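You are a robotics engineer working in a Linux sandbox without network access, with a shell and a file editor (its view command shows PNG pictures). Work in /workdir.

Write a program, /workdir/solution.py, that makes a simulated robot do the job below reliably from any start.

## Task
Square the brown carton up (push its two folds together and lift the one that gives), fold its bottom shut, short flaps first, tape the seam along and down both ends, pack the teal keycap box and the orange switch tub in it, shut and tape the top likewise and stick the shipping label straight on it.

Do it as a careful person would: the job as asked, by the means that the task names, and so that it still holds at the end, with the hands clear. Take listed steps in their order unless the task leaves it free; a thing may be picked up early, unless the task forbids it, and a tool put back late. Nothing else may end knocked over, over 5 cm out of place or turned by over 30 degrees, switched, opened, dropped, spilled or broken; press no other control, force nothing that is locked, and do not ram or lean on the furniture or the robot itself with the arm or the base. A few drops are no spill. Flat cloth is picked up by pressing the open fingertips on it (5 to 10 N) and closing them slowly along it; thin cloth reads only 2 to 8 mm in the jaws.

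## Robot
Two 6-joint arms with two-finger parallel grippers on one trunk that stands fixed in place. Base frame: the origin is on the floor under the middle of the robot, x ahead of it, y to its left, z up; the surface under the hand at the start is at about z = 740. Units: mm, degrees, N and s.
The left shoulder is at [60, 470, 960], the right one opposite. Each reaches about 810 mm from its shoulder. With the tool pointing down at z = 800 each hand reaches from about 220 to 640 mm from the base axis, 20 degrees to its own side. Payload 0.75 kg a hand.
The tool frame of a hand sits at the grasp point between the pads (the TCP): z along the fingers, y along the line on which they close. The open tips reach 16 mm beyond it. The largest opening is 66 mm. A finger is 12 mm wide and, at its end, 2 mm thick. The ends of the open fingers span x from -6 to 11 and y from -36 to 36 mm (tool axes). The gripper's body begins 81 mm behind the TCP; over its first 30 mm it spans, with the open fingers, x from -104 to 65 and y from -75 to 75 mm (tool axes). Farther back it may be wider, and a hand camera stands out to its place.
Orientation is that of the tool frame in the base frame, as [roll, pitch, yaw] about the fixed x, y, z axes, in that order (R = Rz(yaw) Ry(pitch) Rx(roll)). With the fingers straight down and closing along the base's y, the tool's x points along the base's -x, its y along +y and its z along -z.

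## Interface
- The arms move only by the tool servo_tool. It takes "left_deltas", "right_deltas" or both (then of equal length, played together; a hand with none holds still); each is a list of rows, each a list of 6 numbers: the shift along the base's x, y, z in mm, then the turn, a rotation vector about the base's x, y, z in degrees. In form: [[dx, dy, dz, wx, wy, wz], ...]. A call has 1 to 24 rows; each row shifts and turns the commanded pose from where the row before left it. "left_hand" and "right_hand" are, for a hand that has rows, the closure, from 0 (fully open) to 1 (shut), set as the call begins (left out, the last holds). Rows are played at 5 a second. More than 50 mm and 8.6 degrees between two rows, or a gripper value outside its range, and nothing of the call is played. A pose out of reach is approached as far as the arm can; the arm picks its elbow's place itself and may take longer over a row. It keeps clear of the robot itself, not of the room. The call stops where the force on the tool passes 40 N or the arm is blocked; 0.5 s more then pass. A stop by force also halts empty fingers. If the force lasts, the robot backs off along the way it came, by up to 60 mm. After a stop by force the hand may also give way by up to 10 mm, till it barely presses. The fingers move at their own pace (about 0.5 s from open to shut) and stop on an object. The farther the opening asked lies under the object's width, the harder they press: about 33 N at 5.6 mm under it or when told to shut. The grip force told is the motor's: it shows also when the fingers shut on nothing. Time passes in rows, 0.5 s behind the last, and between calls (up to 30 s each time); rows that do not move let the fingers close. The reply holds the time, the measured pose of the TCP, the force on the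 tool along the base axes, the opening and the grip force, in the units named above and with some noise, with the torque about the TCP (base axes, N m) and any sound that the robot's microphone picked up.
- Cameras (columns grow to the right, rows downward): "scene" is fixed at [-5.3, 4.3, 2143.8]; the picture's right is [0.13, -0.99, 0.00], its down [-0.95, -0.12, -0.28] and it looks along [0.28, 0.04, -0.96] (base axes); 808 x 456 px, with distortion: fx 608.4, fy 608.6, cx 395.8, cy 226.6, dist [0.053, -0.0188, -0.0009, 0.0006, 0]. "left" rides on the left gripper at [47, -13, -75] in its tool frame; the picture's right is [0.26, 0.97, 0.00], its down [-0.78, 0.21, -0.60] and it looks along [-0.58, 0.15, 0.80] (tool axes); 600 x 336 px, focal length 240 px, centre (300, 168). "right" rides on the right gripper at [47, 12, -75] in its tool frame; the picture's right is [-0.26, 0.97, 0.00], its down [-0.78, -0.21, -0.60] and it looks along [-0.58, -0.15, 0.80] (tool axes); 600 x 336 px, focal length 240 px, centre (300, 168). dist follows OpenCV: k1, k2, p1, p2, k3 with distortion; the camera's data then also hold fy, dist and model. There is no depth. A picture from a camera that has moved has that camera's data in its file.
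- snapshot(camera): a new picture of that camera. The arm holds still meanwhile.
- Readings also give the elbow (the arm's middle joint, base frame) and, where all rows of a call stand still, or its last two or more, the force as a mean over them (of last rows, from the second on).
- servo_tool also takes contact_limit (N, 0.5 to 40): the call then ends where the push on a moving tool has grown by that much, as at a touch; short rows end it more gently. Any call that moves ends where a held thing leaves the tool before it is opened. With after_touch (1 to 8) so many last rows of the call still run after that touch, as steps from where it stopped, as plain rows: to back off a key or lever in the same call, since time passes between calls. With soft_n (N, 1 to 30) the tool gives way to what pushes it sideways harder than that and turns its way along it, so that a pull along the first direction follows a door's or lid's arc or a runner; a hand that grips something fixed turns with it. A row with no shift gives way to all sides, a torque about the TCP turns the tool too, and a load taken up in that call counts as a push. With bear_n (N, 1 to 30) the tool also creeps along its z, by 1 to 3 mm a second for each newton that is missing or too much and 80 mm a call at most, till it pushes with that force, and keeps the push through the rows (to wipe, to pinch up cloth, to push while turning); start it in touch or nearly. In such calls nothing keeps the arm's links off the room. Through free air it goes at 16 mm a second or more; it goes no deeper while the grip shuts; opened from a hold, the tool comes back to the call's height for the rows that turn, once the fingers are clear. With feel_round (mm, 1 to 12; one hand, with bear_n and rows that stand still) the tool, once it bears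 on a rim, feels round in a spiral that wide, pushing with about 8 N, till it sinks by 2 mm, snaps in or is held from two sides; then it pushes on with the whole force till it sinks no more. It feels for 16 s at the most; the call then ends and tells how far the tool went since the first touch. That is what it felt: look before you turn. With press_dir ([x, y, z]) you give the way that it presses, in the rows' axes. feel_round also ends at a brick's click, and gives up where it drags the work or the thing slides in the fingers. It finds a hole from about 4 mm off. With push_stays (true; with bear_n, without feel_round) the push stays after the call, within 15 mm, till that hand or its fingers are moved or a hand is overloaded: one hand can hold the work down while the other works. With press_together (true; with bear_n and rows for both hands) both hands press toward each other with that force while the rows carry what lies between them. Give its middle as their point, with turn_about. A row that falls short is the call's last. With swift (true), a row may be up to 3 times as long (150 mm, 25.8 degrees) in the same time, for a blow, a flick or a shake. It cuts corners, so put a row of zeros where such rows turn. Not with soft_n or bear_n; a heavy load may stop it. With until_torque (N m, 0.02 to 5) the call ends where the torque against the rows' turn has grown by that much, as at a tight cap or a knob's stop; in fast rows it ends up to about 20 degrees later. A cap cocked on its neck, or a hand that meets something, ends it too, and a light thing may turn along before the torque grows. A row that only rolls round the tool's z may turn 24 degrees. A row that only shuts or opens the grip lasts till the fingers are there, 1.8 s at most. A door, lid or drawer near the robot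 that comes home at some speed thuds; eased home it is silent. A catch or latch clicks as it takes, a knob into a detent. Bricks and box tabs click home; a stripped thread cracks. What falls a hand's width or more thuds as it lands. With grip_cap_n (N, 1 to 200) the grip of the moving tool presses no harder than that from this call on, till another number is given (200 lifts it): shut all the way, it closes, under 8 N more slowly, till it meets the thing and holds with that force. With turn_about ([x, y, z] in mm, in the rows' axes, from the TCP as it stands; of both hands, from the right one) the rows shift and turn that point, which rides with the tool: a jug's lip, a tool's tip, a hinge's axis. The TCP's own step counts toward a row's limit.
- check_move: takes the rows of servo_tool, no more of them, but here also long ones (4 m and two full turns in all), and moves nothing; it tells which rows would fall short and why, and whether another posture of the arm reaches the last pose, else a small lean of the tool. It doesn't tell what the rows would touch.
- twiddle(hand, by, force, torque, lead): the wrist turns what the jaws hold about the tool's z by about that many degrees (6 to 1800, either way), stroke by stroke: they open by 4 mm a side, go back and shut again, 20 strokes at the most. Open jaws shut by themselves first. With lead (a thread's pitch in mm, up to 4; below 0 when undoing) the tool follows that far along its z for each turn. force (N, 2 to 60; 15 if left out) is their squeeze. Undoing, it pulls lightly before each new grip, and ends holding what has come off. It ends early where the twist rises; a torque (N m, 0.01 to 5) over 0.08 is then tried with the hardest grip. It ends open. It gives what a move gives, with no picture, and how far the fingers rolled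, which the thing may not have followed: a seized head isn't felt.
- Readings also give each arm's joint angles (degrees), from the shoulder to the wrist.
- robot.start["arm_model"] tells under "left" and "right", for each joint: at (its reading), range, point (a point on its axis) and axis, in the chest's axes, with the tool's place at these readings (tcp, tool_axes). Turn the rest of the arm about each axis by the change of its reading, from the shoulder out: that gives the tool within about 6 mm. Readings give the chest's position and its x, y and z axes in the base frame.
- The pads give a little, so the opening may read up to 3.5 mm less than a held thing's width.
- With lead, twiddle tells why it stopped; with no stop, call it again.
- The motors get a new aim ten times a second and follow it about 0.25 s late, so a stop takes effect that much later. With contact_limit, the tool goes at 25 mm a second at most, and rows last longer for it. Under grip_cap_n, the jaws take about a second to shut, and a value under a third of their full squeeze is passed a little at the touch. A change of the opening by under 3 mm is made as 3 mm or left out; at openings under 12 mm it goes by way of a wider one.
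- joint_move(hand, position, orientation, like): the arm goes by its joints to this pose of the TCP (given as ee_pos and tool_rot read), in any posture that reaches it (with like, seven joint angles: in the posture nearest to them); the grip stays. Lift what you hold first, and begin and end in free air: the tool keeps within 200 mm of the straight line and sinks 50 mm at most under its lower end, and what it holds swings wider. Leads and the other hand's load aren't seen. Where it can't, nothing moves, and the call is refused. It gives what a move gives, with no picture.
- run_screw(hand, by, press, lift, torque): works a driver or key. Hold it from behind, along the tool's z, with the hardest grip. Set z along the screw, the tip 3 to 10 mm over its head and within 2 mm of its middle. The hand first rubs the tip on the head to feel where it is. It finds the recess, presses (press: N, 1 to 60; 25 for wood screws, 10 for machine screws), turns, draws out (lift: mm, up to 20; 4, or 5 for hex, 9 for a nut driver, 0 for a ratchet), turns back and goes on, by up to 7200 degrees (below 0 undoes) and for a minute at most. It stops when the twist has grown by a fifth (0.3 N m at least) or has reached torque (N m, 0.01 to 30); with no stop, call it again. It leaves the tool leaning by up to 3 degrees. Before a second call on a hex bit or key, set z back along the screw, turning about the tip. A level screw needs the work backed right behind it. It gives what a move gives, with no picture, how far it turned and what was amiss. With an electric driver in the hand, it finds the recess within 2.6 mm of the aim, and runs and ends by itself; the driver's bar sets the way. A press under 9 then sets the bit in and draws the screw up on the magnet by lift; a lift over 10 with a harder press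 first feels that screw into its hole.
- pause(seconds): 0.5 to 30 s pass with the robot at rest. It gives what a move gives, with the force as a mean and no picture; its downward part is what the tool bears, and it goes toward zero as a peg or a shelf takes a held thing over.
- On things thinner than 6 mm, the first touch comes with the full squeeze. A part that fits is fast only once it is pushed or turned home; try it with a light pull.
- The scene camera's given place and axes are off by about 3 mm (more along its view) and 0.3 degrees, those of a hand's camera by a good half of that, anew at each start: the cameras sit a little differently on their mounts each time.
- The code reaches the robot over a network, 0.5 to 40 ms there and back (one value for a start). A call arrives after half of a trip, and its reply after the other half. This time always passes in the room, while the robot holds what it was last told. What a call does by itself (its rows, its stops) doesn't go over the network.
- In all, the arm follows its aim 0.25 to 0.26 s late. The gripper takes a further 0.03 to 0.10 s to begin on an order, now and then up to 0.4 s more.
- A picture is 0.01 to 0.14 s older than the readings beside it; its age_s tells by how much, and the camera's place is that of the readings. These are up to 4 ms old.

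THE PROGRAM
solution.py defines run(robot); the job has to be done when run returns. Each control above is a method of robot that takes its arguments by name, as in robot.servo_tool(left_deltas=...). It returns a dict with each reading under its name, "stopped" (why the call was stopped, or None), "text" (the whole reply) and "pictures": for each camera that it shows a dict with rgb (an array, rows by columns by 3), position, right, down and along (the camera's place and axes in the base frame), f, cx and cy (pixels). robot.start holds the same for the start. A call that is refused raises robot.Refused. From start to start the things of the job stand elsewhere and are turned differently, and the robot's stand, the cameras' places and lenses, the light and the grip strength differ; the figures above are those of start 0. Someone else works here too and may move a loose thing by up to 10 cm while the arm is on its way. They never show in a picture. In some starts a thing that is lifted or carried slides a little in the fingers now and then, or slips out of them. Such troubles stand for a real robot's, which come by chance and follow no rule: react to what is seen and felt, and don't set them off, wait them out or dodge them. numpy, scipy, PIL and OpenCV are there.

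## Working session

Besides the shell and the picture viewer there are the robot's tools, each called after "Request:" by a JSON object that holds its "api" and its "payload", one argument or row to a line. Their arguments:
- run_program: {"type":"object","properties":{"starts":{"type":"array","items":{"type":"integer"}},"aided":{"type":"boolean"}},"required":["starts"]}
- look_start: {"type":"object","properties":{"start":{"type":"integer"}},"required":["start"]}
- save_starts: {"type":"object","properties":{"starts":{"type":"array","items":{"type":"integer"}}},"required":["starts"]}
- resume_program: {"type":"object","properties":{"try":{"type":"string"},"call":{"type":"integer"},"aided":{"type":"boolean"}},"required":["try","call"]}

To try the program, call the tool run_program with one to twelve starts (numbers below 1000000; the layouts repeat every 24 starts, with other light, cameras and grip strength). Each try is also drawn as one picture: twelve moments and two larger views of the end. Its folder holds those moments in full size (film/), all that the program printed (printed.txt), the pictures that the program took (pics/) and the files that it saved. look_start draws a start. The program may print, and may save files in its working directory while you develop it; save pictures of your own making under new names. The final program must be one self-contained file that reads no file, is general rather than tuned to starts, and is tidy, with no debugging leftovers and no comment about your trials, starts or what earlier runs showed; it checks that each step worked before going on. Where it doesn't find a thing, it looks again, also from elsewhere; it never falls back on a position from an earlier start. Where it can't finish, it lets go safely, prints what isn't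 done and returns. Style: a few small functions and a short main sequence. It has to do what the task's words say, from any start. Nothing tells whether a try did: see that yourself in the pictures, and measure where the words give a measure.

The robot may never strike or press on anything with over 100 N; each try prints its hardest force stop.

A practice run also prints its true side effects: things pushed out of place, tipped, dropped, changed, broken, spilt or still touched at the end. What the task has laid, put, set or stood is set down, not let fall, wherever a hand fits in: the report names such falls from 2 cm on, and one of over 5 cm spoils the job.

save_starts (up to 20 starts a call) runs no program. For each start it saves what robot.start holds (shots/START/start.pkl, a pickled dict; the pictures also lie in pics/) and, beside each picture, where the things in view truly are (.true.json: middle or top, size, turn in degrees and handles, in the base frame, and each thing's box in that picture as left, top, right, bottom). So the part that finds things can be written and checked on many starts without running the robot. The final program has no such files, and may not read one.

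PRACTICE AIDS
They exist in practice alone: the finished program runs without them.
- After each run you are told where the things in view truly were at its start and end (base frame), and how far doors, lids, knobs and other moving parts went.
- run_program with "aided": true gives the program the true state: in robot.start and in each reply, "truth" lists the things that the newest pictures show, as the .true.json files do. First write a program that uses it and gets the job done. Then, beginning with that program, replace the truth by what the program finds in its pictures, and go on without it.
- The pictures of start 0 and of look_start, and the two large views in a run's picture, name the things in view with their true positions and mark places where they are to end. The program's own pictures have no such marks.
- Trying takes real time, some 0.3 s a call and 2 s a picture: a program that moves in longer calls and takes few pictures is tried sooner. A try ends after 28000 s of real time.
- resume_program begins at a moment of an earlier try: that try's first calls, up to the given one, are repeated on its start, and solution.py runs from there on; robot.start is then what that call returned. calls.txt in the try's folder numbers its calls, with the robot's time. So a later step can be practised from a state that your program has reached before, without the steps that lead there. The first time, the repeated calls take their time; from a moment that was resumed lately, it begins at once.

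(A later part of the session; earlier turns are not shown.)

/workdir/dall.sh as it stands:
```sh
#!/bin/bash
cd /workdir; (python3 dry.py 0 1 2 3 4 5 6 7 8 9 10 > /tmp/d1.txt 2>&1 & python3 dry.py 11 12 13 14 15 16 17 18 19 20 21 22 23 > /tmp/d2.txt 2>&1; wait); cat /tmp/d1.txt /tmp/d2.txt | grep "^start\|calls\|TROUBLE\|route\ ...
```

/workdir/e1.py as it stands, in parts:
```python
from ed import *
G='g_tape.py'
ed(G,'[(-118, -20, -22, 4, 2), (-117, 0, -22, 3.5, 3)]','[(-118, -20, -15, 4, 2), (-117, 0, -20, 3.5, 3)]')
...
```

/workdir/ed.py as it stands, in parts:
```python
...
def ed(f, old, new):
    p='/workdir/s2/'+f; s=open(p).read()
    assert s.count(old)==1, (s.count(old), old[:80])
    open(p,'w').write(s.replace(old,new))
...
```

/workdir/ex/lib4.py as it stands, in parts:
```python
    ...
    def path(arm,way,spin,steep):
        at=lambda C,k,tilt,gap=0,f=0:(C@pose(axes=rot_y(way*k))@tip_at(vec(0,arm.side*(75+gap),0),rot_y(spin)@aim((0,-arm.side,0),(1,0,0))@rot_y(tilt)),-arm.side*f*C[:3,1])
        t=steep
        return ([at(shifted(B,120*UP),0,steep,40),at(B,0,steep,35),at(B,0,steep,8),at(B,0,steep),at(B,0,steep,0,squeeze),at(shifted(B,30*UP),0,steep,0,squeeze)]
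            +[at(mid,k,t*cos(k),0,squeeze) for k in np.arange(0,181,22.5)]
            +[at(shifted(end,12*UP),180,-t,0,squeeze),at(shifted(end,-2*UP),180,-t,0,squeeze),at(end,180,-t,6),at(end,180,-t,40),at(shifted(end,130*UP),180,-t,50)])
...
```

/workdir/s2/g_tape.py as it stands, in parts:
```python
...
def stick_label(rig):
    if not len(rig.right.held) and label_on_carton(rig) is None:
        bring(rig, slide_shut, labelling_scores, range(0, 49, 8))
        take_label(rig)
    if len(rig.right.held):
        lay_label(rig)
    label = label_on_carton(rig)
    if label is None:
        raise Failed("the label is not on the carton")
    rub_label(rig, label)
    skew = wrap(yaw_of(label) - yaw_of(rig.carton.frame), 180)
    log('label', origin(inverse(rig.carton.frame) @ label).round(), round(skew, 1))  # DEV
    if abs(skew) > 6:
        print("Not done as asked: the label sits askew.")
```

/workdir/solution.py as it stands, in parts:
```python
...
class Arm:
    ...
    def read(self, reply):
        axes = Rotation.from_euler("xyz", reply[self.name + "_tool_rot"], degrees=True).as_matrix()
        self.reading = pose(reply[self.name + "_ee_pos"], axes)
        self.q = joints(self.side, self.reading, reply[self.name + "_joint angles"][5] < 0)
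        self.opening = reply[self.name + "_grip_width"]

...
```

```bash
cd /workdir && python3 - <<'EOF'
import sys; sys.path.insert(0,'/workdir')
from ed import *
ed('g_tape.py','labelling_scores, range(0, 49, 8))','labelling_scores, range(8, 57, 8))')
EOF
./mk.sh; cat dall.sh; time ./dall.sh 2>&1 | cut -c1-250
```

```text
#!/bin/bash
cd /workdir; (python3 dry.py 0 1 2 3 4 5 6 7 8 9 10 > /tmp/d1.txt 2>&1 & python3 dry.py 11 12 13 14 15 16 17 18 19 20 21 22 23 > /tmp/d2.txt 2>&1; wait); cat /tmp/d1.txt /tmp/d2.txt | grep "^start\|calls\|TROUBLE\|route\|Error\|  plan\|site.*score -" | sed -E 's/edge.*//; s/\. +/ /g; s/calls.*cpu [0-9]+//; s/_scores:[0-9]+//; s/:[0-9]{3,4} / /' | tr -s ' ' | tr '\n' ' ' | sed 's/start/\n/g' | cut -c1-${W:-300}

 0   take_label/r/label:-69 
 1   take_label/r/label:-72 
 2   plan stand_up l -2  take_label/r/label:-69 
 3   take_label/r/label:-66 
 4   plan carry r -1  plan carry r -3  take_label/r/label:-69 
 5   take_label/r/label:-66 
 6   take_label/r/label:-69 
 7   take_label/r/label:-69 
 8   plan stand_up l 1  take_label/r/label:-69 
 9   take_label/r/label:-69 
 10   take_label/r/label:-71 
 11   take_label/r/label:-69 
 12   take_label/r/label:-69 
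 13   plan stand_up r -2  site turning [332 155.] -10 margins [4, 3] score -3 here -58  site turning [332 155.] -10 margins [4, 3] score -3 here -3  set_down/l/flat carton:-11 carry/r/flat carton:2 push_folds/l/tape gun:-1 stand_up/r/label:-3 take_la
 14   take_label/r/label:-71 
 15   plan stand_up l -4  take_label/r/label:-69 
 16   take_label/r/label:-69 
 17   site labelling [386 65.] 42 margins [-1] score -1 here -1  plan take_label r -1  take_label/r/label:-71 
 18   take_label/r/label:-70 
 19   take_label/r/label:-69 
 20   take_label/r/label:-69 
 21   set_down/l/flat carton:-11 carry/r/flat carton:2 w 
 22   take_label/r/label:-71 hover_over_carton/r/label:-1 
 23   take_label/r/label:-71 
real	4m39.294s
user	8m31.932s
sys	0m2.579s
```

```bash
cd /workdir && cat > fin.py <<'EOF'
# build the final program
import glob,re,ast,sys
s=''.join(open(f).read() for f in sorted(glob.glob('/workdir/s2/[a-y]_*.py')))
s=''.join(l for l in s.splitlines(True) if not l.rstrip().endswith('# DEV'))
out=sys.argv[1] if len(sys.argv)>1 else '/workdir/solution.py'
open(out,'w').write(s)
t=ast.parse(s)
defined=[n.name for n in t.body if isinstance(n,(ast.FunctionDef,ast.ClassDef))]+[x.id for n in t.body if isinstance(n,ast.Assign) for g in n.targets for x in ast.walk(g) if isinstance(x,ast.Name) and isinstance(x.ctx,ast.Store)]
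defined+=[m.name for n in t.body if isinstance(n,ast.ClassDef) for m in n.body if isinstance(m,ast.FunctionDef) and not m.name.startswith('__')]
print('unused',[d for d in defined if len(re.findall(r'\b'+d+r'\b',s))<2], 'twice',[d for d in set(defined) if defined.count(d)>1])
import builtins
g={}; exec(compile(s,out,'exec'),g)
local={a.arg for n in ast.walk(t) if isinstance(n,ast.arguments) for a in n.args+n.kwonlyargs+[x for x in (n.vararg,n.kwarg) if x]}|{n.id for n in ast.walk(t) if isinstance(n,ast.Name) and isinstance(n.ctx,ast.Store)}|{n.name for n in ast.walk(t) if isinstance(n,(ast.FunctionDef,ast.ExceptHandler))}
print('undefined',{n.id for n in ast.walk(t) if isinstance(n,ast.Name) and n.id not in g and n.id not in local and not hasattr(builtins,n.id)})
L=s.splitlines(); print(len(L),'lines; longest',max(map(len,L)),'over 140:',sum(len(l)>140 for l in L))
EOF
python3 fin.py /tmp/final.py; ./mk.sh; cat s2/a_geom.py | head -30
```

```text
unused [] twice ['pose', 'touch', 'panels', 'room', 'joints', 'place']
undefined set()
2454 lines; longest 146 over 140: 4
"""Square a carton up, shut and tape its bottom, pack it, shut and tape its top and label it.

Lengths are in mm, angles in degrees and forces in N. A pose is a 4 x 4 matrix in the base frame; most of the
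geometry also takes stacks of them.
"""
import collections
import contextlib
import itertools

import cv2
import numpy as np
from scipy.optimize import least_squares
from scipy.spatial.transform import Rotation

TABLE = 740.0
UP = np.array([0.0, 0.0, 1.0])


class Failed(Exception):
    """A step did not work."""


# ---------------------------------------------------------------- geometry

def vec(*values):
    return np.stack(np.broadcast_arrays(*values), -1).astype(float)


def norm(v):
    return np.linalg.norm(v, axis=-1)
```

Request:
{"api": "run_program", "payload": {
  "starts": [72,73,74,75,76,77,78,85,89,90,93,94]
}}

```text
start 72: the program ran to its end; ended at 1257 s after 750 calls; force stops 0; side effects: none; picture: runs/106_start72/film.png
truly, at the start (base frame, mm): teal keycap box middle [318.0, -242.0, 756.0], turned 125.0 degrees; brown carton inside top [330.0, 211.0, 818.0], turned -69.0 degrees; orange switch tub middle [425.0, -81.0, 771.0], turned -147.0 degrees; shipping label middle [541.0, -128.0, 815.0], turned -92.0 degrees; brown carton left top flap middle [431.0, 282.0, 748.0], turned to 0.0 degrees (shut 90.0, open 0.0); brown carton left wall middle [357.0, 254.0, 748.0], turned to 2.0 degrees (shut 90.0, open 0.0); brown carton front top flap middle [446.0, 255.0, 742.0], turned to 0.0 degrees (shut 90.0, open 0.0); brown carton left bottom flap middle [282.0, 225.0, 748.0], turned to 0.0 degrees (shut 90.0, open 0.0); brown carton back bottom flap middle [342.0, 56.0, 751.0], turned to 0.0 degrees (shut 90.0, open 0.0); brown carton front bottom flap middle [289.0, 196.0, 742.0], turned to 0.0 degrees (shut 90.0, open 0.0); blue tape gun middle [443.0, 502.0, 769.0], turned 17.0 degrees; brown carton back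 top flap middle [499.0, 115.0, 751.0], turned to 0.0 degrees (shut 90.0, open 0.0); brown carton back wall middle [420.0, 85.0, 751.0], turned to 178.0 degrees (shut 90.0, open 0.0); carton leaflet middle [741.0, 226.0, 873.0], turned -94.0 degrees; label feeder middle [574.0, -129.0, 777.0], turned -92.0 degrees
truly, at the end (base frame, mm): brown carton middle [316.0, 123.0, 787.0], turned 50.0 degrees; shipping label middle [395.0, 58.0, 835.0], turned -41.0 degrees; sticker roll middle [316.0, -500.0, 752.0], turned 90.0 degrees; blue tape gun middle [447.0, 504.0, 769.0], turned 18.0 degrees; teal t-shirt middle [500.0, -755.0, 742.0], its own corners (two of the hem, then the upper outer ends) [[231.0, -586.0, 742.0], [250.0, -950.0, 743.0], [641.0, -1022.0, 743.0], [612.0, -474.0, 743.0]], the middle of its top edge [724.0, -743.0, 742.0], 100% lying open; brown carton right top flap middle [421.0, 127.0, 829.0], turned to 89.9 degrees (shut 90.0, open 0.0); brown carton right wall middle [445.0, 156.0, 787.0], turned to 88.9 degrees (shut 90.0, open 0.0); brown carton front top flap middle [346.0, 98.0, 833.0], turned to 90.2 degrees (shut 90.0, open 0.0)
truly, parts that move: brown carton left top flap turns from 90 (shut) to 0 (open) degrees: 0 at the start, 0 to 102.5 on the way, 89.9 at the end; brown carton left wall turns from 90 (shut) to 0 (open) degrees: 2 at the start, 2 to 92.8 on the way, 88.9 at the end; brown carton front top flap turns from 90 (shut) to 0 (open) degrees: 0 at the start, -78.2 to 90.3 on the way, 90.2 at the end; brown carton left bottom flap turns from 90 (shut) to 0 (open) degrees: 0 at the start, 0 to 110.3 on the way, 89.7 at the end; brown carton back bottom flap turns from 90 (shut) to 0 (open) degrees: 0 at the start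, -0.7 to 90.3 on the way, 90 at the end; brown carton front bottom flap turns from 90 (shut) to 0 (open) degrees: 0 at the start, -3.8 to 90.3 on the way, 89.9 at the end; brown carton back top flap turns from 90 (shut) to 0 (open) degrees: 0 at the start, -76.9 to 90.3 on the way, 90.2 at the end; brown carton back wall turns from 90 (shut) to 0 (open) degrees: 178 at the start, 87.3 to 178 on the way, 91.1 at the end

start 73: the program ran to its end; ended at 1202 s after 753 calls; force stops 0; side effects: none; picture: runs/106_start73/film.png
truly, at the start (base frame, mm): teal keycap box middle [372.0, -166.0, 756.0], turned 71.0 degrees; brown carton inside top [343.0, 175.0, 818.0], turned -52.0 degrees; orange switch tub middle [308.0, -17.0, 771.0], turned 157.0 degrees; shipping label middle [561.0, -129.0, 815.0], turned -72.0 degrees; brown carton back bottom flap middle [400.0, 30.0, 751.0], turned to 0.0 degrees (shut 90.0, open 0.0); brown carton back wall middle [466.0, 82.0, 751.0], turned to 178.0 degrees (shut 90.0, open 0.0); brown carton left bottom flap middle [293.0, 174.0, 748.0], turned to 0.0 degrees (shut 90.0, open 0.0); brown carton front bottom flap middle [308.0, 148.0, 742.0], turned to 0.0 degrees (shut 90.0, open 0.0); label feeder middle [592.0, -118.0, 777.0], turned -72.0 degrees; brown carton left wall middle [355.0, 224.0, 748.0], turned to 2.0 degrees (shut 90.0, open 0.0); brown carton left top flap middle [418.0, 273.0, 748.0], turned to 0.0 degrees (shut 90.0, open 0.0); brown carton back top flap middle [532.0, 133.0, 751.0], turned to -0.1 degrees (shut 90.0, open 0.0); brown carton front top flap middle [440.0, 252.0, 742.0], turned to 0.0 degrees (shut 90.0, open 0.0)
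truly, at the end (base frame, mm): brown carton middle [295.0, 159.0, 787.0], turned 51.0 degrees; shipping label middle [331.0, 121.0, 835.0], turned -39.0 degrees; sticker roll middle [316.0, -500.0, 752.0], turned 90.0 degrees; blue tape gun middle [427.0, 523.0, 769.0], turned 15.0 degrees; brown carton right top flap middle [399.0, 164.0, 829.0], turned to 89.9 degrees (shut 90.0, open 0.0); brown carton front top flap middle [324.0, 135.0, 833.0], turned to 90.2 degrees (shut 90.0, open 0.0); brown carton right wall middle [423.0, 194.0, 787.0], turned to 89.0 degrees (shut 90.0, open 0.0); teal t-shirt middle [500.0, -754.0, 742.0], its own corners (two of the hem, then the upper outer ends) [[231.0, -586.0, 742.0], [251.0, -950.0, 743.0], [642.0, -1022.0, 743.0], [613.0, -474.0, 743.0]], the middle of its top edge [724.0, -743.0, 742.0], 100% lying open; brown carton back top flap middle [386.0, 88.0, 833.0], turned to 90.1 degrees (shut 90.0, open 0.0); brown carton left top flap middle [312.0, 58.0, 829.0], turned to 89.9 degrees (shut 90.0, open 0.0)
truly, parts that move: brown carton back bottom flap turns from 90 (shut) to 0 (open) degrees: 0 at the start, -0.7 to 90.3 on the way, 90 at the end; brown carton back wall turns from 90 (shut) to 0 (open) degrees: 178 at the start, 88 to 178 on the way, 91 at the end; brown carton left bottom flap turns from 90 (shut) to 0 (open) degrees: 0 at the start, 0 to 111.1 on the way, 89.7 at the end; brown carton front bottom flap turns from 90 (shut) to 0 (open) degrees: 0 at the start, -3.7 to 90.3 on the way, 90 at the end; brown carton left wall turns from 90 (shut) to 0 (open) degrees: 2 at the start, 2 to 92 on the way, 89 at the end; brown carton left top flap turns from 90 (shut) to 0 (open) degrees: 0 at the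 start, 0 to 108.1 on the way, 89.9 at the end; brown carton back top flap turns from 90 (shut) to 0 (open) degrees: -0.1 at the start, -79.3 to 90.3 on the way, 90.1 at the end; brown carton front top flap turns from 90 (shut) to 0 (open) degrees: 0 at the start, -81.7 to 90.3 on the way, 90.2 at the end

start 74: the program ran to its end; ended at 1246 s after 806 calls; force stops 0; side effects: none; picture: runs/106_start74/film.png
truly, at the start (base frame, mm): teal keycap box middle [480.0, 35.0, 756.0], turned -98.0 degrees; brown carton inside top [590.0, 319.0, 818.0], turned -174.0 degrees; orange switch tub middle [355.0, 76.0, 771.0], turned 87.0 degrees; shipping label middle [604.0, -105.0, 815.0], turned -90.0 degrees; sticker roll middle [416.0, -500.0, 752.0], turned 90.0 degrees; brown carton back bottom flap middle [436.0, 347.0, 751.0], turned to 0.0 degrees (shut 90.0, open 0.0); brown carton back wall middle [445.0, 264.0, 751.0], turned to 178.0 degrees (shut 90.0, open 0.0); brown carton right top flap middle [424.0, 181.0, 744.0], turned to -0.0 degrees (shut 90.0, open 0.0); brown carton back top flap middle [454.0, 181.0, 751.0], turned to 0.0 degrees (shut 90.0, open 0.0); teal t-shirt middle [600.0, -754.0, 742.0], its own corners (two of the hem, then the upper outer ends) [[331.0, -586.0, 742.0], [351.0, -950.0, 743.0], [742.0, -1022.0, 743.0], [713.0, -473.0, 743.0]], the middle of its top edge [824.0, -742.0, 742.0], 100% lying open; blue tape gun middle [480.0, 489.0, 769.0], turned 10.0 degrees; brown carton front bottom flap middle [585.0, 363.0, 742.0], turned to 0.0 degrees (shut 90.0, open 0.0); brown carton left bottom flap middle [615.0, 363.0, 748.0], turned to 0.0 degrees (shut 90.0, open 0.0); brown carton left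 wall middle [624.0, 283.0, 748.0], turned to 2.0 degrees (shut 90.0, open 0.0); brown carton front top flap middle [603.0, 197.0, 742.0], turned to 0.0 degrees (shut 90.0, open 0.0); brown carton left top flap middle [632.0, 204.0, 748.0], turned to 0.0 degrees (shut 90.0, open 0.0)
truly, at the end (base frame, mm): brown carton middle [339.0, 143.0, 787.0], turned 41.0 degrees; shipping label middle [364.0, 101.0, 835.0], turned -50.0 degrees; sticker roll middle [416.0, -500.0, 752.0], turned 90.0 degrees; blue tape gun middle [487.0, 495.0, 769.0], turned 13.0 degrees; brown carton front top flap middle [364.0, 114.0, 833.0], turned to 90.2 degrees (shut 90.0, open 0.0); brown carton right top flap middle [442.0, 130.0, 829.0], turned to 89.9 degrees (shut 90.0, open 0.0); brown carton right wall middle [471.0, 155.0, 787.0], turned to 89.2 degrees (shut 90.0, open 0.0); teal t-shirt middle [600.0, -754.0, 742.0], its own corners (two of the hem, then the upper outer ends) [[331.0, -586.0, 742.0], [351.0, -950.0, 743.0], [742.0, -1022.0, 743.0], [713.0, -473.0, 743.0]], the middle of its top edge [824.0, -742.0, 742.0], 100% lying open
truly, parts that move: brown carton back bottom flap turns from 90 (shut) to 0 (open) degrees: 0 at the start, -0.9 to 90.3 on the way, 90 at the end; brown carton back wall turns from 90 (shut) to 0 (open) degrees: 178 at the start, 86 to 178 on the way, 90.8 at the end; brown carton right top flap turns from 90 (shut) to 0 (open) degrees: -0 at the start, -0.1 to 106.1 on the way, 89.9 at the end; brown carton back top flap turns from 90 (shut) to 0 (open) degrees: 0 at the start, -72.7 to 90.3 on the way, 90.1 at the end; brown carton front bottom flap turns from 90 (shut) to 0 (open) degrees: 0 at the start, -5 to 90.3 on the way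, 90 at the end; brown carton left bottom flap turns from 90 (shut) to 0 (open) degrees: 0 at the start, 0 to 112.1 on the way, 89.7 at the end; brown carton left wall turns from 90 (shut) to 0 (open) degrees: 2 at the start, 2 to 94 on the way, 89.2 at the end; brown carton front top flap turns from 90 (shut) to 0 (open) degrees: 0 at the start, -80.2 to 90.3 on the way, 90.2 at the end

start 75: the program ran to its end; ended at 1224 s after 774 calls; force stops 0; side effects: none; picture: runs/106_start75/film.png
truly, at the start (base frame, mm): teal keycap box middle [319.0, -69.0, 756.0], turned -81.0 degrees; brown carton inside top [390.0, 281.0, 818.0], turned -114.0 degrees; orange switch tub middle [424.0, -153.0, 771.0], turned -77.0 degrees; shipping label middle [599.0, 20.0, 815.0], turned -110.0 degrees; brown carton right top flap middle [427.0, 68.0, 744.0], turned to -0.0 degrees (shut 90.0, open 0.0); brown carton right wall middle [353.0, 100.0, 744.0], turned to 2.0 degrees (shut 90.0, open 0.0); brown carton back top flap middle [442.0, 94.0, 751.0], turned to 0.0 degrees (shut 90.0, open 0.0); brown carton back wall middle [366.0, 128.0, 751.0], turned to 178.0 degrees (shut 90.0, open 0.0); brown carton right bottom flap middle [280.0, 133.0, 744.0], turned to -0.0 degrees (shut 90.0, open 0.0); brown carton back bottom flap middle [289.0, 162.0, 751.0], turned to 0.0 degrees (shut 90.0, open 0.0); brown carton left bottom flap middle [365.0, 325.0, 748.0], turned to 0.0 degrees (shut 90.0, open 0.0); brown carton left wall middle [438.0, 293.0, 748.0], turned to 2.0 degrees (shut 90.0, open 0.0); label feeder middle [630.0, 9.0, 777.0], turned -110.0 degrees; brown carton front bottom flap middle [350.0, 299.0, 742.0], turned to 0.0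 degrees (shut 90.0, open 0.0); brown carton left top flap middle [512.0, 260.0, 748.0], turned to 0.0 degrees (shut 90.0, open 0.0); brown carton front top flap middle [503.0, 231.0, 742.0], turned to 0.0 degrees (shut 90.0, open 0.0)
truly, at the end (base frame, mm): brown carton middle [325.0, 123.0, 787.0], turned 42.0 degrees; shipping label middle [358.0, 84.0, 835.0], turned -50.0 degrees; sticker roll middle [366.0, -500.0, 752.0], turned 90.0 degrees; blue tape gun middle [451.0, 531.0, 769.0], turned 16.0 degrees; teal t-shirt middle [550.0, -754.0, 742.0], its own corners (two of the hem, then the upper outer ends) [[281.0, -586.0, 742.0], [301.0, -950.0, 743.0], [692.0, -1022.0, 743.0], [663.0, -474.0, 743.0]], the middle of its top edge [774.0, -743.0, 742.0], 100% lying open; brown carton front top flap middle [350.0, 95.0, 833.0], turned to 90.2 degrees (shut 90.0, open 0.0); brown carton right top flap middle [428.0, 113.0, 829.0], turned to 89.9 degrees (shut 90.0, open 0.0); brown carton right wall middle [456.0, 138.0, 787.0], turned to 89.2 degrees (shut 90.0, open 0.0)
truly, parts that move: brown carton right top flap turns from 90 (shut) to 0 (open) degrees: -0 at the start, -0.1 to 104.6 on the way, 89.9 at the end; brown carton right wall turns from 90 (shut) to 0 (open) degrees: 2 at the start, 2 to 91.2 on the way, 89.2 at the end; brown carton back top flap turns from 90 (shut) to 0 (open) degrees: 0 at the start, -80.7 to 90.3 on the way, 90.1 at the end; brown carton back wall turns from 90 (shut) to 0 (open) degrees: 178 at the start, 88.8 to 178 on the way, 90.8 at the end; brown carton right bottom flap turns from 90 (shut) to 0 (open) degrees: -0 at the start, -0 to 106.5 on the way, 89.7 at the end; brown carton back bottom flap turns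 from 90 (shut) to 0 (open) degrees: 0 at the start, -0.6 to 90.3 on the way, 90 at the end; brown carton left bottom flap turns from 90 (shut) to 0 (open) degrees: 0 at the start, 0 to 110 on the way, 89.7 at the end; brown carton left wall turns from 90 (shut) to 0 (open) degrees: 2 at the start, 2 to 91.2 on the way, 89.2 at the end

start 76: the program ran to its end; ended at 1218 s after 765 calls; force stops 0; side effects: none; picture: runs/106_start76/film.png
truly, at the start (base frame, mm): teal keycap box middle [411.0, -232.0, 756.0], turned -144.0 degrees; brown carton inside top [414.0, 258.0, 818.0], turned -54.0 degrees; orange switch tub middle [457.0, -50.0, 771.0], turned 177.0 degrees; shipping label middle [634.0, -122.0, 815.0], turned -101.0 degrees; brown carton left wall middle [428.0, 306.0, 748.0], turned to 2.0 degrees (shut 90.0, open 0.0); brown carton left top flap middle [493.0, 353.0, 748.0], turned to 0.0 degrees (shut 90.0, open 0.0); brown carton back bottom flap middle [466.0, 111.0, 751.0], turned to 0.0 degrees (shut 90.0, open 0.0); brown carton front top flap middle [513.0, 331.0, 742.0], turned to 0.0 degrees (shut 90.0, open 0.0); brown carton right bottom flap middle [487.0, 89.0, 744.0], turned to -0.0 degrees (shut 90.0, open 0.0); brown carton left bottom flap middle [363.0, 259.0, 748.0], turned to 0.0 degrees (shut 90.0, open 0.0); brown carton front bottom flap middle [378.0, 232.0, 742.0], turned to 0.0 degrees (shut 90.0, open 0.0); brown carton back wall middle [534.0, 160.0, 751.0], turned to 178.0 degrees (shut 90.0, open 0.0); brown carton back top flap middle [602.0, 209.0, 751.0], turned to 0.0 degrees (shut 90.0, open 0.0); blue tape gun middle [504.0, 537.0, 769.0], turned 11.0 degrees; brown carton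 right wall middle [552.0, 135.0, 744.0], turned to 2.0 degrees (shut 90.0, open 0.0); brown carton right top flap middle [616.0, 183.0, 744.0], turned to -0.0 degrees (shut 90.0, open 0.0)
truly, at the end (base frame, mm): brown carton middle [341.0, 134.0, 787.0], turned 42.0 degrees; shipping label middle [371.0, 90.0, 835.0], turned -49.0 degrees; sticker roll middle [416.0, -500.0, 752.0], turned 90.0 degrees; blue tape gun middle [509.0, 545.0, 769.0], turned 17.0 degrees; brown carton front top flap middle [366.0, 105.0, 833.0], turned to 90.2 degrees (shut 90.0, open 0.0); brown carton right top flap middle [445.0, 122.0, 829.0], turned to 89.9 degrees (shut 90.0, open 0.0); brown carton right wall middle [473.0, 148.0, 787.0], turned to 88.8 degrees (shut 90.0, open 0.0); teal t-shirt middle [600.0, -755.0, 742.0], its own corners (two of the hem, then the upper outer ends) [[331.0, -586.0, 742.0], [350.0, -950.0, 743.0], [741.0, -1022.0, 743.0], [712.0, -474.0, 743.0]], the middle of its top edge [824.0, -743.0, 742.0], 100% lying open
truly, parts that move: brown carton left wall turns from 90 (shut) to 0 (open) degrees: 2 at the start, 2 to 91.4 on the way, 88.8 at the end; brown carton left top flap turns from 90 (shut) to 0 (open) degrees: 0 at the start, 0 to 106.3 on the way, 89.9 at the end; brown carton back bottom flap turns from 90 (shut) to 0 (open) degrees: 0 at the start, -0.7 to 90.3 on the way, 90.1 at the end; brown carton front top flap turns from 90 (shut) to 0 (open) degrees: 0 at the start, -82.9 to 90.3 on the way, 90.2 at the end; brown carton right bottom flap turns from 90 (shut) to 0 (open) degrees: -0 at the start, -0.2 to 104.6 on the way, 89.7 at the end; brown carton left bottom flap turns from 90 (shut) to 0 (open) degrees: 0 at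 the start, 0 to 112.6 on the way, 89.7 at the end; brown carton front bottom flap turns from 90 (shut) to 0 (open) degrees: 0 at the start, -5.2 to 90.3 on the way, 90 at the end; brown carton back wall turns from 90 (shut) to 0 (open) degrees: 178 at the start, 88.6 to 178 on the way, 91.2 at the end

start 77: the program ran to its end; ended at 1289 s after 797 calls; force stops 0; side effects: none; picture: runs/106_start77/film.png
truly, at the start (base frame, mm): teal keycap box middle [340.0, -69.0, 756.0], turned 138.0 degrees; brown carton inside top [442.0, 386.0, 818.0], turned -120.0 degrees; orange switch tub middle [363.0, 65.0, 771.0], turned 155.0 degrees; shipping label middle [546.0, 20.0, 815.0], turned -103.0 degrees; brown carton left bottom flap middle [422.0, 433.0, 748.0], turned to 0.0 degrees (shut 90.0, open 0.0); brown carton front bottom flap middle [404.0, 409.0, 742.0], turned to 0.0 degrees (shut 90.0, open 0.0); blue tape gun middle [438.0, 599.0, 769.0], turned 14.0 degrees; brown carton left wall middle [491.0, 392.0, 748.0], turned to 2.0 degrees (shut 90.0, open 0.0); brown carton back bottom flap middle [328.0, 279.0, 751.0], turned to 0.0 degrees (shut 90.0, open 0.0); brown carton right wall middle [385.0, 211.0, 744.0], turned to 2.0 degrees (shut 90.0, open 0.0); brown carton right top flap middle [454.0, 170.0, 744.0], turned to -0.0 degrees (shut 90.0, open 0.0); brown carton right bottom flap middle [316.0, 251.0, 744.0], turned to -0.0 degrees (shut 90.0, open 0.0); brown carton left top flap middle [560.0, 352.0, 748.0], turned to 0.0 degrees (shut 90.0, open 0.0); brown carton back wall middle [400.0, 237.0, 751.0], turned to 178.0 degrees (shut 90.0, open 0.0); brown carton front top flap middle [548.0, 324.0, 742.0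], turned to 0.0 degrees (shut 90.0, open 0.0); brown carton back top flap middle [472.0, 194.0, 751.0], turned to 0.0 degrees (shut 90.0, open 0.0)
truly, at the end (base frame, mm): brown carton middle [303.0, 149.0, 787.0], turned 41.0 degrees; shipping label middle [326.0, 106.0, 835.0], turned -48.0 degrees; sticker roll middle [316.0, -400.0, 752.0], turned 90.0 degrees; teal t-shirt middle [500.0, -655.0, 742.0], its own corners (two of the hem, then the upper outer ends) [[231.0, -486.0, 742.0], [250.0, -850.0, 743.0], [641.0, -922.0, 743.0], [612.0, -374.0, 743.0]], the middle of its top edge [724.0, -643.0, 742.0], 100% lying open; blue tape gun middle [444.0, 592.0, 769.0], turned 4.0 degrees; brown carton front top flap middle [328.0, 120.0, 833.0], turned to 90.2 degrees (shut 90.0, open 0.0); brown carton right top flap middle [407.0, 136.0, 829.0], turned to 89.9 degrees (shut 90.0, open 0.0); brown carton right wall middle [435.0, 161.0, 787.0], turned to 89.0 degrees (shut 90.0, open 0.0); badge tub middle [296.0, -905.0, 760.0], turned -90.0 degrees; brown carton back top flap middle [380.0, 63.0, 833.0], turned to 90.2 degrees (shut 90.0, open 0.0)
truly, parts that move: brown carton left bottom flap turns from 90 (shut) to 0 (open) degrees: 0 at the start, 0 to 109.6 on the way, 89.7 at the end; brown carton front bottom flap turns from 90 (shut) to 0 (open) degrees: 0 at the start, -4.4 to 90.3 on the way, 90 at the end; brown carton left wall turns from 90 (shut) to 0 (open) degrees: 2 at the start, 2 to 92.4 on the way, 89 at the end; brown carton back bottom flap turns from 90 (shut) to 0 (open) degrees: 0 at the start, -0.6 to 90.3 on the way, 90 at the end; brown carton right wall turns from 90 (shut) to 0 (open) degrees: 2 at the start, 2 to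 92.4 on the way, 89 at the end; brown carton right top flap turns from 90 (shut) to 0 (open) degrees: -0 at the start, -0.1 to 103.2 on the way, 89.9 at the end; brown carton right bottom flap turns from 90 (shut) to 0 (open) degrees: -0 at the start, -0 to 106 on the way, 89.7 at the end; brown carton left top flap turns from 90 (shut) to 0 (open) degrees: 0 at the start, 0 to 108.7 on the way, 89.9 at the end

start 78: the program ran to its end; ended at 1519 s after 938 calls; force stops 0; side effects: none; picture: runs/106_start78/film.png
truly, at the start (base frame, mm): teal keycap box middle [399.0, -127.0, 756.0], turned -76.0 degrees; brown carton inside top [302.0, 359.0, 818.0], turned -73.0 degrees; orange switch tub middle [393.0, 6.0, 771.0], turned -75.0 degrees; shipping label middle [556.0, 65.0, 815.0], turned -102.0 degrees; brown carton right bottom flap middle [317.0, 175.0, 744.0], turned to -0.0 degrees (shut 90.0, open 0.0); brown carton left wall middle [330.0, 399.0, 748.0], turned to 2.0 degrees (shut 90.0, open 0.0); brown carton back bottom flap middle [304.0, 203.0, 751.0], turned to 0.0 degrees (shut 90.0, open 0.0); brown carton left bottom flap middle [254.0, 376.0, 748.0], turned to 0.0 degrees (shut 90.0, open 0.0); brown carton left top flap middle [407.0, 423.0, 748.0], turned to 0.0 degrees (shut 90.0, open 0.0); brown carton front bottom flap middle [259.0, 346.0, 742.0], turned to 0.0 degrees (shut 90.0, open 0.0); brown carton front top flap middle [419.0, 396.0, 742.0], turned to 0.0 degrees (shut 90.0, open 0.0); brown carton back wall middle [384.0, 228.0, 751.0], turned to 178.0 degrees (shut 90.0, open 0.0); blue tape gun middle [419.0, 613.0, 769.0], turned 11.0 degrees; brown carton back top flap middle [464.0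, 253.0, 751.0], turned to 0.0 degrees (shut 90.0, open 0.0); label feeder middle [589.0, 58.0, 777.0], turned -102.0 degrees
truly, at the end (base frame, mm): brown carton middle [284.0, 182.0, 787.0], turned 39.0 degrees; shipping label middle [522.0, -56.0, 740.0], turned -131.0 degrees; brown carton back top flap middle [359.0, 94.0, 833.0], turned to 90.2 degrees (shut 90.0, open 0.0); brown carton left top flap middle [279.0, 80.0, 829.0], turned to 89.9 degrees (shut 90.0, open 0.0); brown carton back wall middle [383.0, 64.0, 787.0], turned to 91.4 degrees (shut 90.0, open 0.0); brown carton front top flap middle [308.0, 152.0, 833.0], turned to 90.2 degrees (shut 90.0, open 0.0); brown carton left wall middle [250.0, 56.0, 787.0], turned to 88.6 degrees (shut 90.0, open 0.0); brown carton right top flap middle [387.0, 165.0, 829.0], turned to 89.9 degrees (shut 90.0, open 0.0); brown carton right wall middle [416.0, 190.0, 787.0], turned to 88.6 degrees (shut 90.0, open 0.0); label feeder middle [589.0, 58.0, 777.0], turned -102.0 degrees
truly, parts that move: brown carton right bottom flap turns from 90 (shut) to 0 (open) degrees: -0 at the start, -0.2 to 108.6 on the way, 89.7 at the end; brown carton left wall turns from 90 (shut) to 0 (open) degrees: 2 at the start, 2 to 91.4 on the way, 88.6 at the end; brown carton back bottom flap turns from 90 (shut) to 0 (open) degrees: 0 at the start, -0.8 to 90.3 on the way, 90 at the end; brown carton left bottom flap turns from 90 (shut) to 0 (open) degrees: 0 at the start, 0 to 112.1 on the way, 89.7 at the end; brown carton left top flap turns from 90 (shut) to 0 (open) degrees: 0 at the start, 0 to 107 on the way, 89.9 at the end; brown carton front bottom flap turns from 90 (shut) to 0 (open) degrees: 0 at the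 start, -3.6 to 90.3 on the way, 90 at the end; brown carton front top flap turns from 90 (shut) to 0 (open) degrees: 0 at the start, -81.3 to 90.3 on the way, 90.2 at the end; brown carton back wall turns from 90 (shut) to 0 (open) degrees: 178 at the start, 88.6 to 178 on the way, 91.4 at the end
the label does not show in the fingers: trying again
the label does not show in the fingers: trying again
the label does not show in the fingers: trying again
the label does not show in the fingers: trying again

start 85: the program ran to its end; ended at 1238 s after 794 calls; force stops 0; side effects: none; picture: runs/106_start85/film.png
truly, at the start (base frame, mm): teal keycap box middle [337.0, -137.0, 756.0], turned -83.0 degrees; brown carton inside top [373.0, 253.0, 818.0], turned -117.0 degrees; orange switch tub middle [558.0, 171.0, 771.0], turned 93.0 degrees; shipping label middle [427.0, -118.0, 815.0], turned -75.0 degrees; brown carton back top flap middle [416.0, 64.0, 751.0], turned to 0.0 degrees (shut 90.0, open 0.0); label feeder middle [459.0, -110.0, 777.0], turned -75.0 degrees; brown carton back wall middle [341.0, 102.0, 751.0], turned to 178.0 degrees (shut 90.0, open 0.0); brown carton back bottom flap middle [266.0, 139.0, 751.0], turned to 0.0 degrees (shut 90.0, open 0.0); brown carton front top flap middle [483.0, 198.0, 742.0], turned to 0.0 degrees (shut 90.0, open 0.0); brown carton left bottom flap middle [350.0, 298.0, 748.0], turned to 0.0 degrees (shut 90.0, open 0.0); brown carton left wall middle [422.0, 262.0, 748.0], turned to 2.0 degrees (shut 90.0, open 0.0); brown carton left top flap middle [493.0, 227.0, 748.0], turned to 0.0 degrees (shut 90.0, open 0.0); brown carton front bottom flap middle [333.0, 273.0,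 742.0], turned to 0.0 degrees (shut 90.0, open 0.0); blue tape gun middle [426.0, 514.0, 769.0], turned 10.0 degrees; carton leaflet middle [772.0, 258.0, 873.0], turned -87.0 degrees
truly, at the end (base frame, mm): brown carton middle [312.0, 129.0, 787.0], turned 47.0 degrees; shipping label middle [345.0, 91.0, 835.0], turned -44.0 degrees; sticker roll middle [316.0, -500.0, 752.0], turned 90.0 degrees; blue tape gun middle [433.0, 521.0, 769.0], turned 14.0 degrees; teal t-shirt middle [500.0, -754.0, 742.0], its own corners (two of the hem, then the upper outer ends) [[231.0, -586.0, 742.0], [251.0, -950.0, 743.0], [642.0, -1022.0, 743.0], [613.0, -474.0, 743.0]], the middle of its top edge [724.0, -743.0, 742.0], 100% lying open; brown carton right top flap middle [416.0, 127.0, 829.0], turned to 89.9 degrees (shut 90.0, open 0.0); brown carton front top flap middle [340.0, 103.0, 833.0], turned to 90.2 degrees (shut 90.0, open 0.0); brown carton right wall middle [442.0, 156.0, 787.0], turned to 88.8 degrees (shut 90.0, open 0.0)
truly, parts that move: brown carton back top flap turns from 90 (shut) to 0 (open) degrees: 0 at the start, -76.6 to 90.3 on the way, 90.1 at the end; brown carton back wall turns from 90 (shut) to 0 (open) degrees: 178 at the start, 88.9 to 178 on the way, 91.2 at the end; brown carton back bottom flap turns from 90 (shut) to 0 (open) degrees: 0 at the start, -0.4 to 90.3 on the way, 89.9 at the end; brown carton front top flap turns from 90 (shut) to 0 (open) degrees: 0 at the start, -81.1 to 90.3 on the way, 90.2 at the end; brown carton left bottom flap turns from 90 (shut) to 0 (open) degrees: 0 at the start, 0 to 108.8 on the way, 89.7 at the end; brown carton left wall turns from 90 (shut) to 0 (open) degrees: 2 at the start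, 2 to 91.1 on the way, 88.8 at the end; brown carton left top flap turns from 90 (shut) to 0 (open) degrees: 0 at the start, 0 to 105.1 on the way, 89.9 at the end; brown carton front bottom flap turns from 90 (shut) to 0 (open) degrees: 0 at the start, -6.2 to 90.3 on the way, 89.9 at the end

start 89: the program ran to its end; ended at 1249 s after 783 calls; force stops 0; side effects: none; picture: runs/106_start89/film.png
truly, at the start (base frame, mm): teal keycap box middle [444.0, -54.0, 756.0], turned 119.0 degrees; brown carton inside top [487.0, 404.0, 818.0], turned -116.0 degrees; orange switch tub middle [290.0, 111.0, 771.0], turned 81.0 degrees; shipping label middle [597.0, 91.0, 815.0], turned -55.0 degrees; brown carton left bottom flap middle [464.0, 449.0, 748.0], turned to 0.0 degrees (shut 90.0, open 0.0); brown carton front bottom flap middle [447.0, 423.0, 742.0], turned to 0.0 degrees (shut 90.0, open 0.0); brown carton back bottom flap middle [381.0, 289.0, 751.0], turned to 0.0 degrees (shut 90.0, open 0.0); brown carton left wall middle [535.0, 413.0, 748.0], turned to 2.0 degrees (shut 90.0, open 0.0); brown carton right wall middle [442.0, 225.0, 744.0], turned to 2.0 degrees (shut 90.0, open 0.0); brown carton right bottom flap middle [371.0, 260.0, 744.0], turned to -0.0 degrees (shut 90.0, open 0.0); brown carton back wall middle [456.0, 252.0, 751.0], turned to 178.0 degrees (shut 90.0, open 0.0); brown carton back top flap middle [531.0, 215.0, 751.0], turned to 0.0 degrees (shut 90.0, open 0.0); label feeder middle [624.0, 110.0, 777.0], turned -55.0 degrees; blue tape gun middle [526.0, 642.0, 769.0], turned 1.0 degrees; brown carton left top flap middle [607.0, 378.0, 748.0], turned to 0.0 degrees (shut 90.0, open 0.0);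 brown carton front top flap middle [597.0, 349.0, 742.0], turned to 0.0 degrees (shut 90.0, open 0.0)
truly, at the end (base frame, mm): brown carton middle [325.0, 119.0, 787.0], turned 42.0 degrees; shipping label middle [354.0, 78.0, 835.0], turned -47.0 degrees; teal t-shirt middle [550.0, -604.0, 742.0], its own corners (two of the hem, then the upper outer ends) [[281.0, -436.0, 742.0], [301.0, -800.0, 743.0], [692.0, -872.0, 743.0], [663.0, -324.0, 743.0]], the middle of its top edge [774.0, -593.0, 742.0], 100% lying open; brown carton front top flap middle [351.0, 91.0, 833.0], turned to 90.2 degrees (shut 90.0, open 0.0); brown carton right top flap middle [429.0, 109.0, 829.0], turned to 89.9 degrees (shut 90.0, open 0.0); blue tape gun middle [530.0, 641.0, 769.0], turned 1.0 degrees; brown carton right wall middle [457.0, 135.0, 787.0], turned to 88.7 degrees (shut 90.0, open 0.0)
truly, parts that move: brown carton left bottom flap turns from 90 (shut) to 0 (open) degrees: 0 at the start, 0 to 109.1 on the way, 89.7 at the end; brown carton front bottom flap turns from 90 (shut) to 0 (open) degrees: 0 at the start, -4.2 to 90.3 on the way, 90 at the end; brown carton back bottom flap turns from 90 (shut) to 0 (open) degrees: 0 at the start, -0.7 to 90.3 on the way, 90 at the end; brown carton left wall turns from 90 (shut) to 0 (open) degrees: 2 at the start, 2 to 91.2 on the way, 88.7 at the end; brown carton right wall turns from 90 (shut) to 0 (open) degrees: 2 at the start, 2 to 91.1 on the way, 88.7 at the end; brown carton right bottom flap turns from 90 (shut) to 0 (open) degrees: -0 at the start, -0 to 108.5 on the way, 89.7 at the end; brown carton back wall turns from 90 (shut) to 0 (open) degrees: 178 at the start, 88.9 to 178 on the way, 91.3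 at the end; brown carton back top flap turns from 90 (shut) to 0 (open) degrees: 0 at the start, -82 to 90.3 on the way, 90.1 at the end

start 90: the program ran to its end; ended at 1642 s after 1009 calls; force stops 0; side effects: none; picture: runs/106_start90/film.png
truly, at the start (base frame, mm): teal keycap box middle [400.0, -98.0, 756.0], turned 60.0 degrees; brown carton inside top [525.0, 336.0, 818.0], turned -169.0 degrees; orange switch tub middle [465.0, 99.0, 771.0], turned -159.0 degrees; shipping label middle [593.0, 57.0, 815.0], turned -125.0 degrees; brown carton right top flap middle [370.0, 185.0, 744.0], turned to -0.0 degrees (shut 90.0, open 0.0); brown carton back top flap middle [400.0, 187.0, 751.0], turned to 0.0 degrees (shut 90.0, open 0.0); brown carton back bottom flap middle [369.0, 352.0, 751.0], turned to 0.0 degrees (shut 90.0, open 0.0); brown carton back wall middle [385.0, 269.0, 751.0], turned to 178.0 degrees (shut 90.0, open 0.0); label feeder middle [620.0, 38.0, 777.0], turned -125.0 degrees; brown carton front bottom flap middle [516.0, 380.0, 742.0], turned to 0.0 degrees (shut 90.0, open 0.0); brown carton left bottom flap middle [547.0, 381.0, 748.0], turned to 0.0 degrees (shut 90.0, open 0.0); brown carton left wall middle [562.0, 303.0, 748.0], turned to 2.0 degrees (shut 90.0, open 0.0); brown carton front top flap middle [547.0, 215.0, 742.0], turned to 0.0 degrees (shut 90.0, open 0.0); brown carton left top flap middle [576.0, 224.0, 748.0], turned to 0.0 degrees (shut 90.0, open 0.0); blue tape gun middle [529.0, 584.0, 769.0], turned 17.0 degrees; sticker roll middle [366.0, -400.0, 752.0], turned 90.0 degrees
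truly, at the end (base frame, mm): brown carton middle [285.0, 208.0, 787.0], turned 56.0 degrees; shipping label middle [324.0, 178.0, 835.0], turned -36.0 degrees; brown carton right top flap middle [388.0, 223.0, 829.0], turned to 89.7 degrees (shut 90.0, open 0.0); sticker roll middle [366.0, -400.0, 752.0], turned 90.0 degrees; brown carton front top flap middle [317.0, 187.0, 833.0], turned to 89.7 degrees (shut 90.0, open 0.0); brown carton right wall middle [409.0, 255.0, 787.0], turned to 89.2 degrees (shut 90.0, open 0.0); brown carton back top flap middle [383.0, 146.0, 833.0], turned to 90.0 degrees (shut 90.0, open 0.0); teal t-shirt middle [550.0, -655.0, 742.0], its own corners (two of the hem, then the upper outer ends) [[281.0, -486.0, 742.0], [300.0, -850.0, 743.0], [691.0, -922.0, 743.0], [662.0, -374.0, 743.0]], the middle of its top edge [774.0, -643.0, 742.0], 100% lying open; brown carton left top flap middle [311.0, 110.0, 829.0], turned to 89.7 degrees (shut 90.0, open 0.0); blue tape gun middle [533.0, 594.0, 769.0], turned 26.0 degrees; badge tub middle [346.0, -905.0, 760.0], turned -90.0 degrees; brown carton back wall middle [414.0, 125.0, 787.0], turned to 90.8 degrees (shut 90.0, open 0.0); brown carton left wall middle [291.0, 77.0, 787.0], turned to 89.2 degrees (shut 90.0, open 0.0)
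truly, parts that move: brown carton right top flap turns from 90 (shut) to 0 (open) degrees: -0 at the start, -0.1 to 108.8 on the way, 89.7 at the end; brown carton back top flap turns from 90 (shut) to 0 (open) degrees: 0 at the start, -77 to 90.3 on the way, 90 at the end; brown carton back bottom flap turns from 90 (shut) to 0 (open) degrees: 0 at the start, -0.7 to 90.3 on the way, 90 at the end; brown carton back wall turns from 90 (shut) to 0 (open) degrees: 178 at the start, 87.8 to 178 on the way, 90.8 at the end; brown carton front bottom flap turns from 90 (shut) to 0 (open) degrees: 0 at the start, -4.4 to 90.3 on the way, 90 at the end; brown carton left bottom flap turns from 90 (shut) to 0 (open) degrees: 0 at the start, 0 to 110.8 on the way, 89.7 at the end; brown carton left wall turns from 90 (shut) to 0 (open) degrees: 2 at the start, 2 to 92.2 on the way, 89.2 at the end; brown carton front top flap turns from 90 (shut) to 0 (open) degrees: 0 at the start, -80.9 to 90.3 on the way, 89.7 at the end
a move fell short: stopped in row 4 (right hand): the held thing left the tool: trying again
the tape gun runs off the seam: trying again
the tape gun runs off the seam: trying again

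start 93: the program ran to its end; ended at 1311 s after 813 calls; force stops 0; side effects: none; picture: runs/106_start93/film.png
truly, at the start (base frame, mm): teal keycap box middle [306.0, -192.0, 756.0], turned -114.0 degrees; brown carton inside top [318.0, 178.0, 818.0], turned -104.0 degrees; orange switch tub middle [571.0, 59.0, 771.0], turned -167.0 degrees; shipping label middle [497.0, -121.0, 815.0], turned -106.0 degrees; brown carton left wall middle [364.0, 197.0, 748.0], turned to 2.0 degrees (shut 90.0, open 0.0); brown carton left top flap middle [441.0, 178.0, 748.0], turned to 0.0 degrees (shut 90.0, open 0.0); brown carton left bottom flap middle [286.0, 217.0, 748.0], turned to 0.0 degrees (shut 90.0, open 0.0); brown carton front top flap middle [438.0, 148.0, 742.0], turned to 0.0 degrees (shut 90.0, open 0.0); brown carton front bottom flap middle [275.0, 189.0, 742.0], turned to 0.0 degrees (shut 90.0, open 0.0); brown carton back top flap middle [402.0, 3.0, 751.0], turned to 0.0 degrees (shut 90.0, open 0.0); brown carton back wall middle [320.0, 23.0, 751.0], turned to 178.0 degrees (shut 90.0, open 0.0); label feeder middle [528.0, -130.0, 777.0], turned -106.0 degrees; brown carton back bottom flap middle [239.0, 43.0, 751.0], turned to 0.0 degrees (shut 90.0, open 0.0); blue tape gun middle [428.0, 496.0, 769.0], turned 15.0 degrees; carton leaflet middle [734.0, 210.0, 873.0], turned -93.0 degrees
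truly, at the end (base frame, mm): brown carton middle [297.0, 173.0, 787.0], turned 47.0 degrees; shipping label middle [332.0, 138.0, 835.0], turned -39.0 degrees; sticker roll middle [316.0, -500.0, 752.0], turned 90.0 degrees; blue tape gun middle [434.0, 501.0, 769.0], turned 17.0 degrees; brown carton right top flap middle [402.0, 172.0, 829.0], turned to 89.9 degrees (shut 90.0, open 0.0); brown carton front top flap middle [325.0, 147.0, 833.0], turned to 90.2 degrees (shut 90.0, open 0.0); teal t-shirt middle [500.0, -754.0, 742.0], its own corners (two of the hem, then the upper outer ends) [[231.0, -586.0, 742.0], [251.0, -950.0, 743.0], [642.0, -1022.0, 743.0], [613.0, -474.0, 743.0]], the middle of its top edge [724.0, -743.0, 742.0], 100% lying open; brown carton right wall middle [427.0, 200.0, 787.0], turned to 88.7 degrees (shut 90.0, open 0.0); brown carton back top flap middle [384.0, 97.0, 833.0], turned to 90.2 degrees (shut 90.0, open 0.0); brown carton left top flap middle [308.0, 72.0, 829.0], turned to 89.9 degrees (shut 90.0, open 0.0)
truly, parts that move: brown carton left wall turns from 90 (shut) to 0 (open) degrees: 2 at the start, 2 to 91.3 on the way, 88.7 at the end; brown carton left top flap turns from 90 (shut) to 0 (open) degrees: 0 at the start, -0.1 to 106.3 on the way, 89.9 at the end; brown carton left bottom flap turns from 90 (shut) to 0 (open) degrees: 0 at the start, 0 to 109.5 on the way, 89.7 at the end; brown carton front top flap turns from 90 (shut) to 0 (open) degrees: 0 at the start, -79.6 to 90.3 on the way, 90.2 at the end; brown carton front bottom flap turns from 90 (shut) to 0 (open) degrees: 0 at the start, -6.9 to 90.3 on the way, 89.9 at the end; brown carton back top flap turns from 90 (shut) to 0 (open) degrees: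 0 at the start, -79.2 to 90.3 on the way, 90.2 at the end; brown carton back wall turns from 90 (shut) to 0 (open) degrees: 178 at the start, 88.7 to 178 on the way, 91.3 at the end; brown carton back bottom flap turns from 90 (shut) to 0 (open) degrees: 0 at the start, -0.6 to 90.3 on the way, 90 at the end

start 94: the program ran to its end; ended at 1248 s after 772 calls; force stops 0; side effects: none; picture: runs/106_start94/film.png
truly, at the start (base frame, mm): teal keycap box middle [348.0, -174.0, 756.0], turned -177.0 degrees; brown carton inside top [407.0, 190.0, 818.0], turned -3.0 degrees; orange switch tub middle [312.0, 53.0, 771.0], turned -82.0 degrees; shipping label middle [550.0, -112.0, 815.0], turned -56.0 degrees; brown carton left wall middle [379.0, 231.0, 748.0], turned to 2.0 degrees (shut 90.0, open 0.0); brown carton left bottom flap middle [375.0, 151.0, 748.0], turned to 0.0 degrees (shut 90.0, open 0.0); brown carton front bottom flap middle [405.0, 145.0, 742.0], turned to 0.0 degrees (shut 90.0, open 0.0); brown carton left top flap middle [382.0, 310.0, 748.0], turned to 0.0 degrees (shut 90.0, open 0.0); label feeder middle [577.0, -93.0, 777.0], turned -56.0 degrees; brown carton front top flap middle [413.0, 313.0, 742.0], turned to 0.0 degrees (shut 90.0, open 0.0); brown carton back wall middle [559.0, 223.0, 751.0], turned to 178.0 degrees (shut 90.0, open 0.0); brown carton back bottom flap middle [555.0, 139.0, 751.0], turned to 0.0 degrees (shut 90.0, open 0.0); brown carton back top flap middle [562.0, 306.0, 751.0], turned to 0.0 degrees (shut 90.0, open 0.0); blue tape gun middle [490.0, 500.0, 769.0], turned 0.0 degrees
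truly, at the end (base frame, mm): brown carton middle [333.0, 122.0, 787.0], turned 41.0 degrees; shipping label middle [396.0, 43.0, 835.0], turned -51.0 degrees; sticker roll middle [366.0, -500.0, 752.0], turned 90.0 degrees; blue tape gun middle [493.0, 492.0, 769.0], turned -13.0 degrees; teal t-shirt middle [550.0, -755.0, 742.0], its own corners (two of the hem, then the upper outer ends) [[281.0, -586.0, 742.0], [300.0, -950.0, 743.0], [691.0, -1022.0, 743.0], [662.0, -474.0, 743.0]], the middle of its top edge [774.0, -743.0, 742.0], 100% lying open; brown carton front top flap middle [358.0, 94.0, 833.0], turned to 90.1 degrees (shut 90.0, open 0.0); brown carton right top flap middle [437.0, 110.0, 829.0], turned to 89.8 degrees (shut 90.0, open 0.0); brown carton right wall middle [465.0, 136.0, 787.0], turned to 88.8 degrees (shut 90.0, open 0.0)
truly, parts that move: brown carton left wall turns from 90 (shut) to 0 (open) degrees: 2 at the start, 2 to 92.4 on the way, 88.8 at the end; brown carton left bottom flap turns from 90 (shut) to 0 (open) degrees: 0 at the start, 0 to 107.5 on the way, 89.7 at the end; brown carton front bottom flap turns from 90 (shut) to 0 (open) degrees: 0 at the start, -6.7 to 90.3 on the way, 89.9 at the end; brown carton left top flap turns from 90 (shut) to 0 (open) degrees: 0 at the start, 0 to 103 on the way, 89.8 at the end; brown carton front top flap turns from 90 (shut) to 0 (open) degrees: 0 at the start, -80.7 to 90.3 on the way, 90.1 at the end; brown carton back wall turns from 90 (shut) to 0 (open) degrees: 178 at the start, 87.6 to 178 on the way, 91.2 at the end; brown carton back bottom flap turns from 90 (shut) to 0 (open) degrees: 0 at the start, -0.6 to 90.3 on the way, 89.9 at the end; brown carton back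 top flap turns from 90 (shut) to 0 (open) degrees: 0 at the start, -77.3 to 90.3 on the way, 90.1 at the end
```

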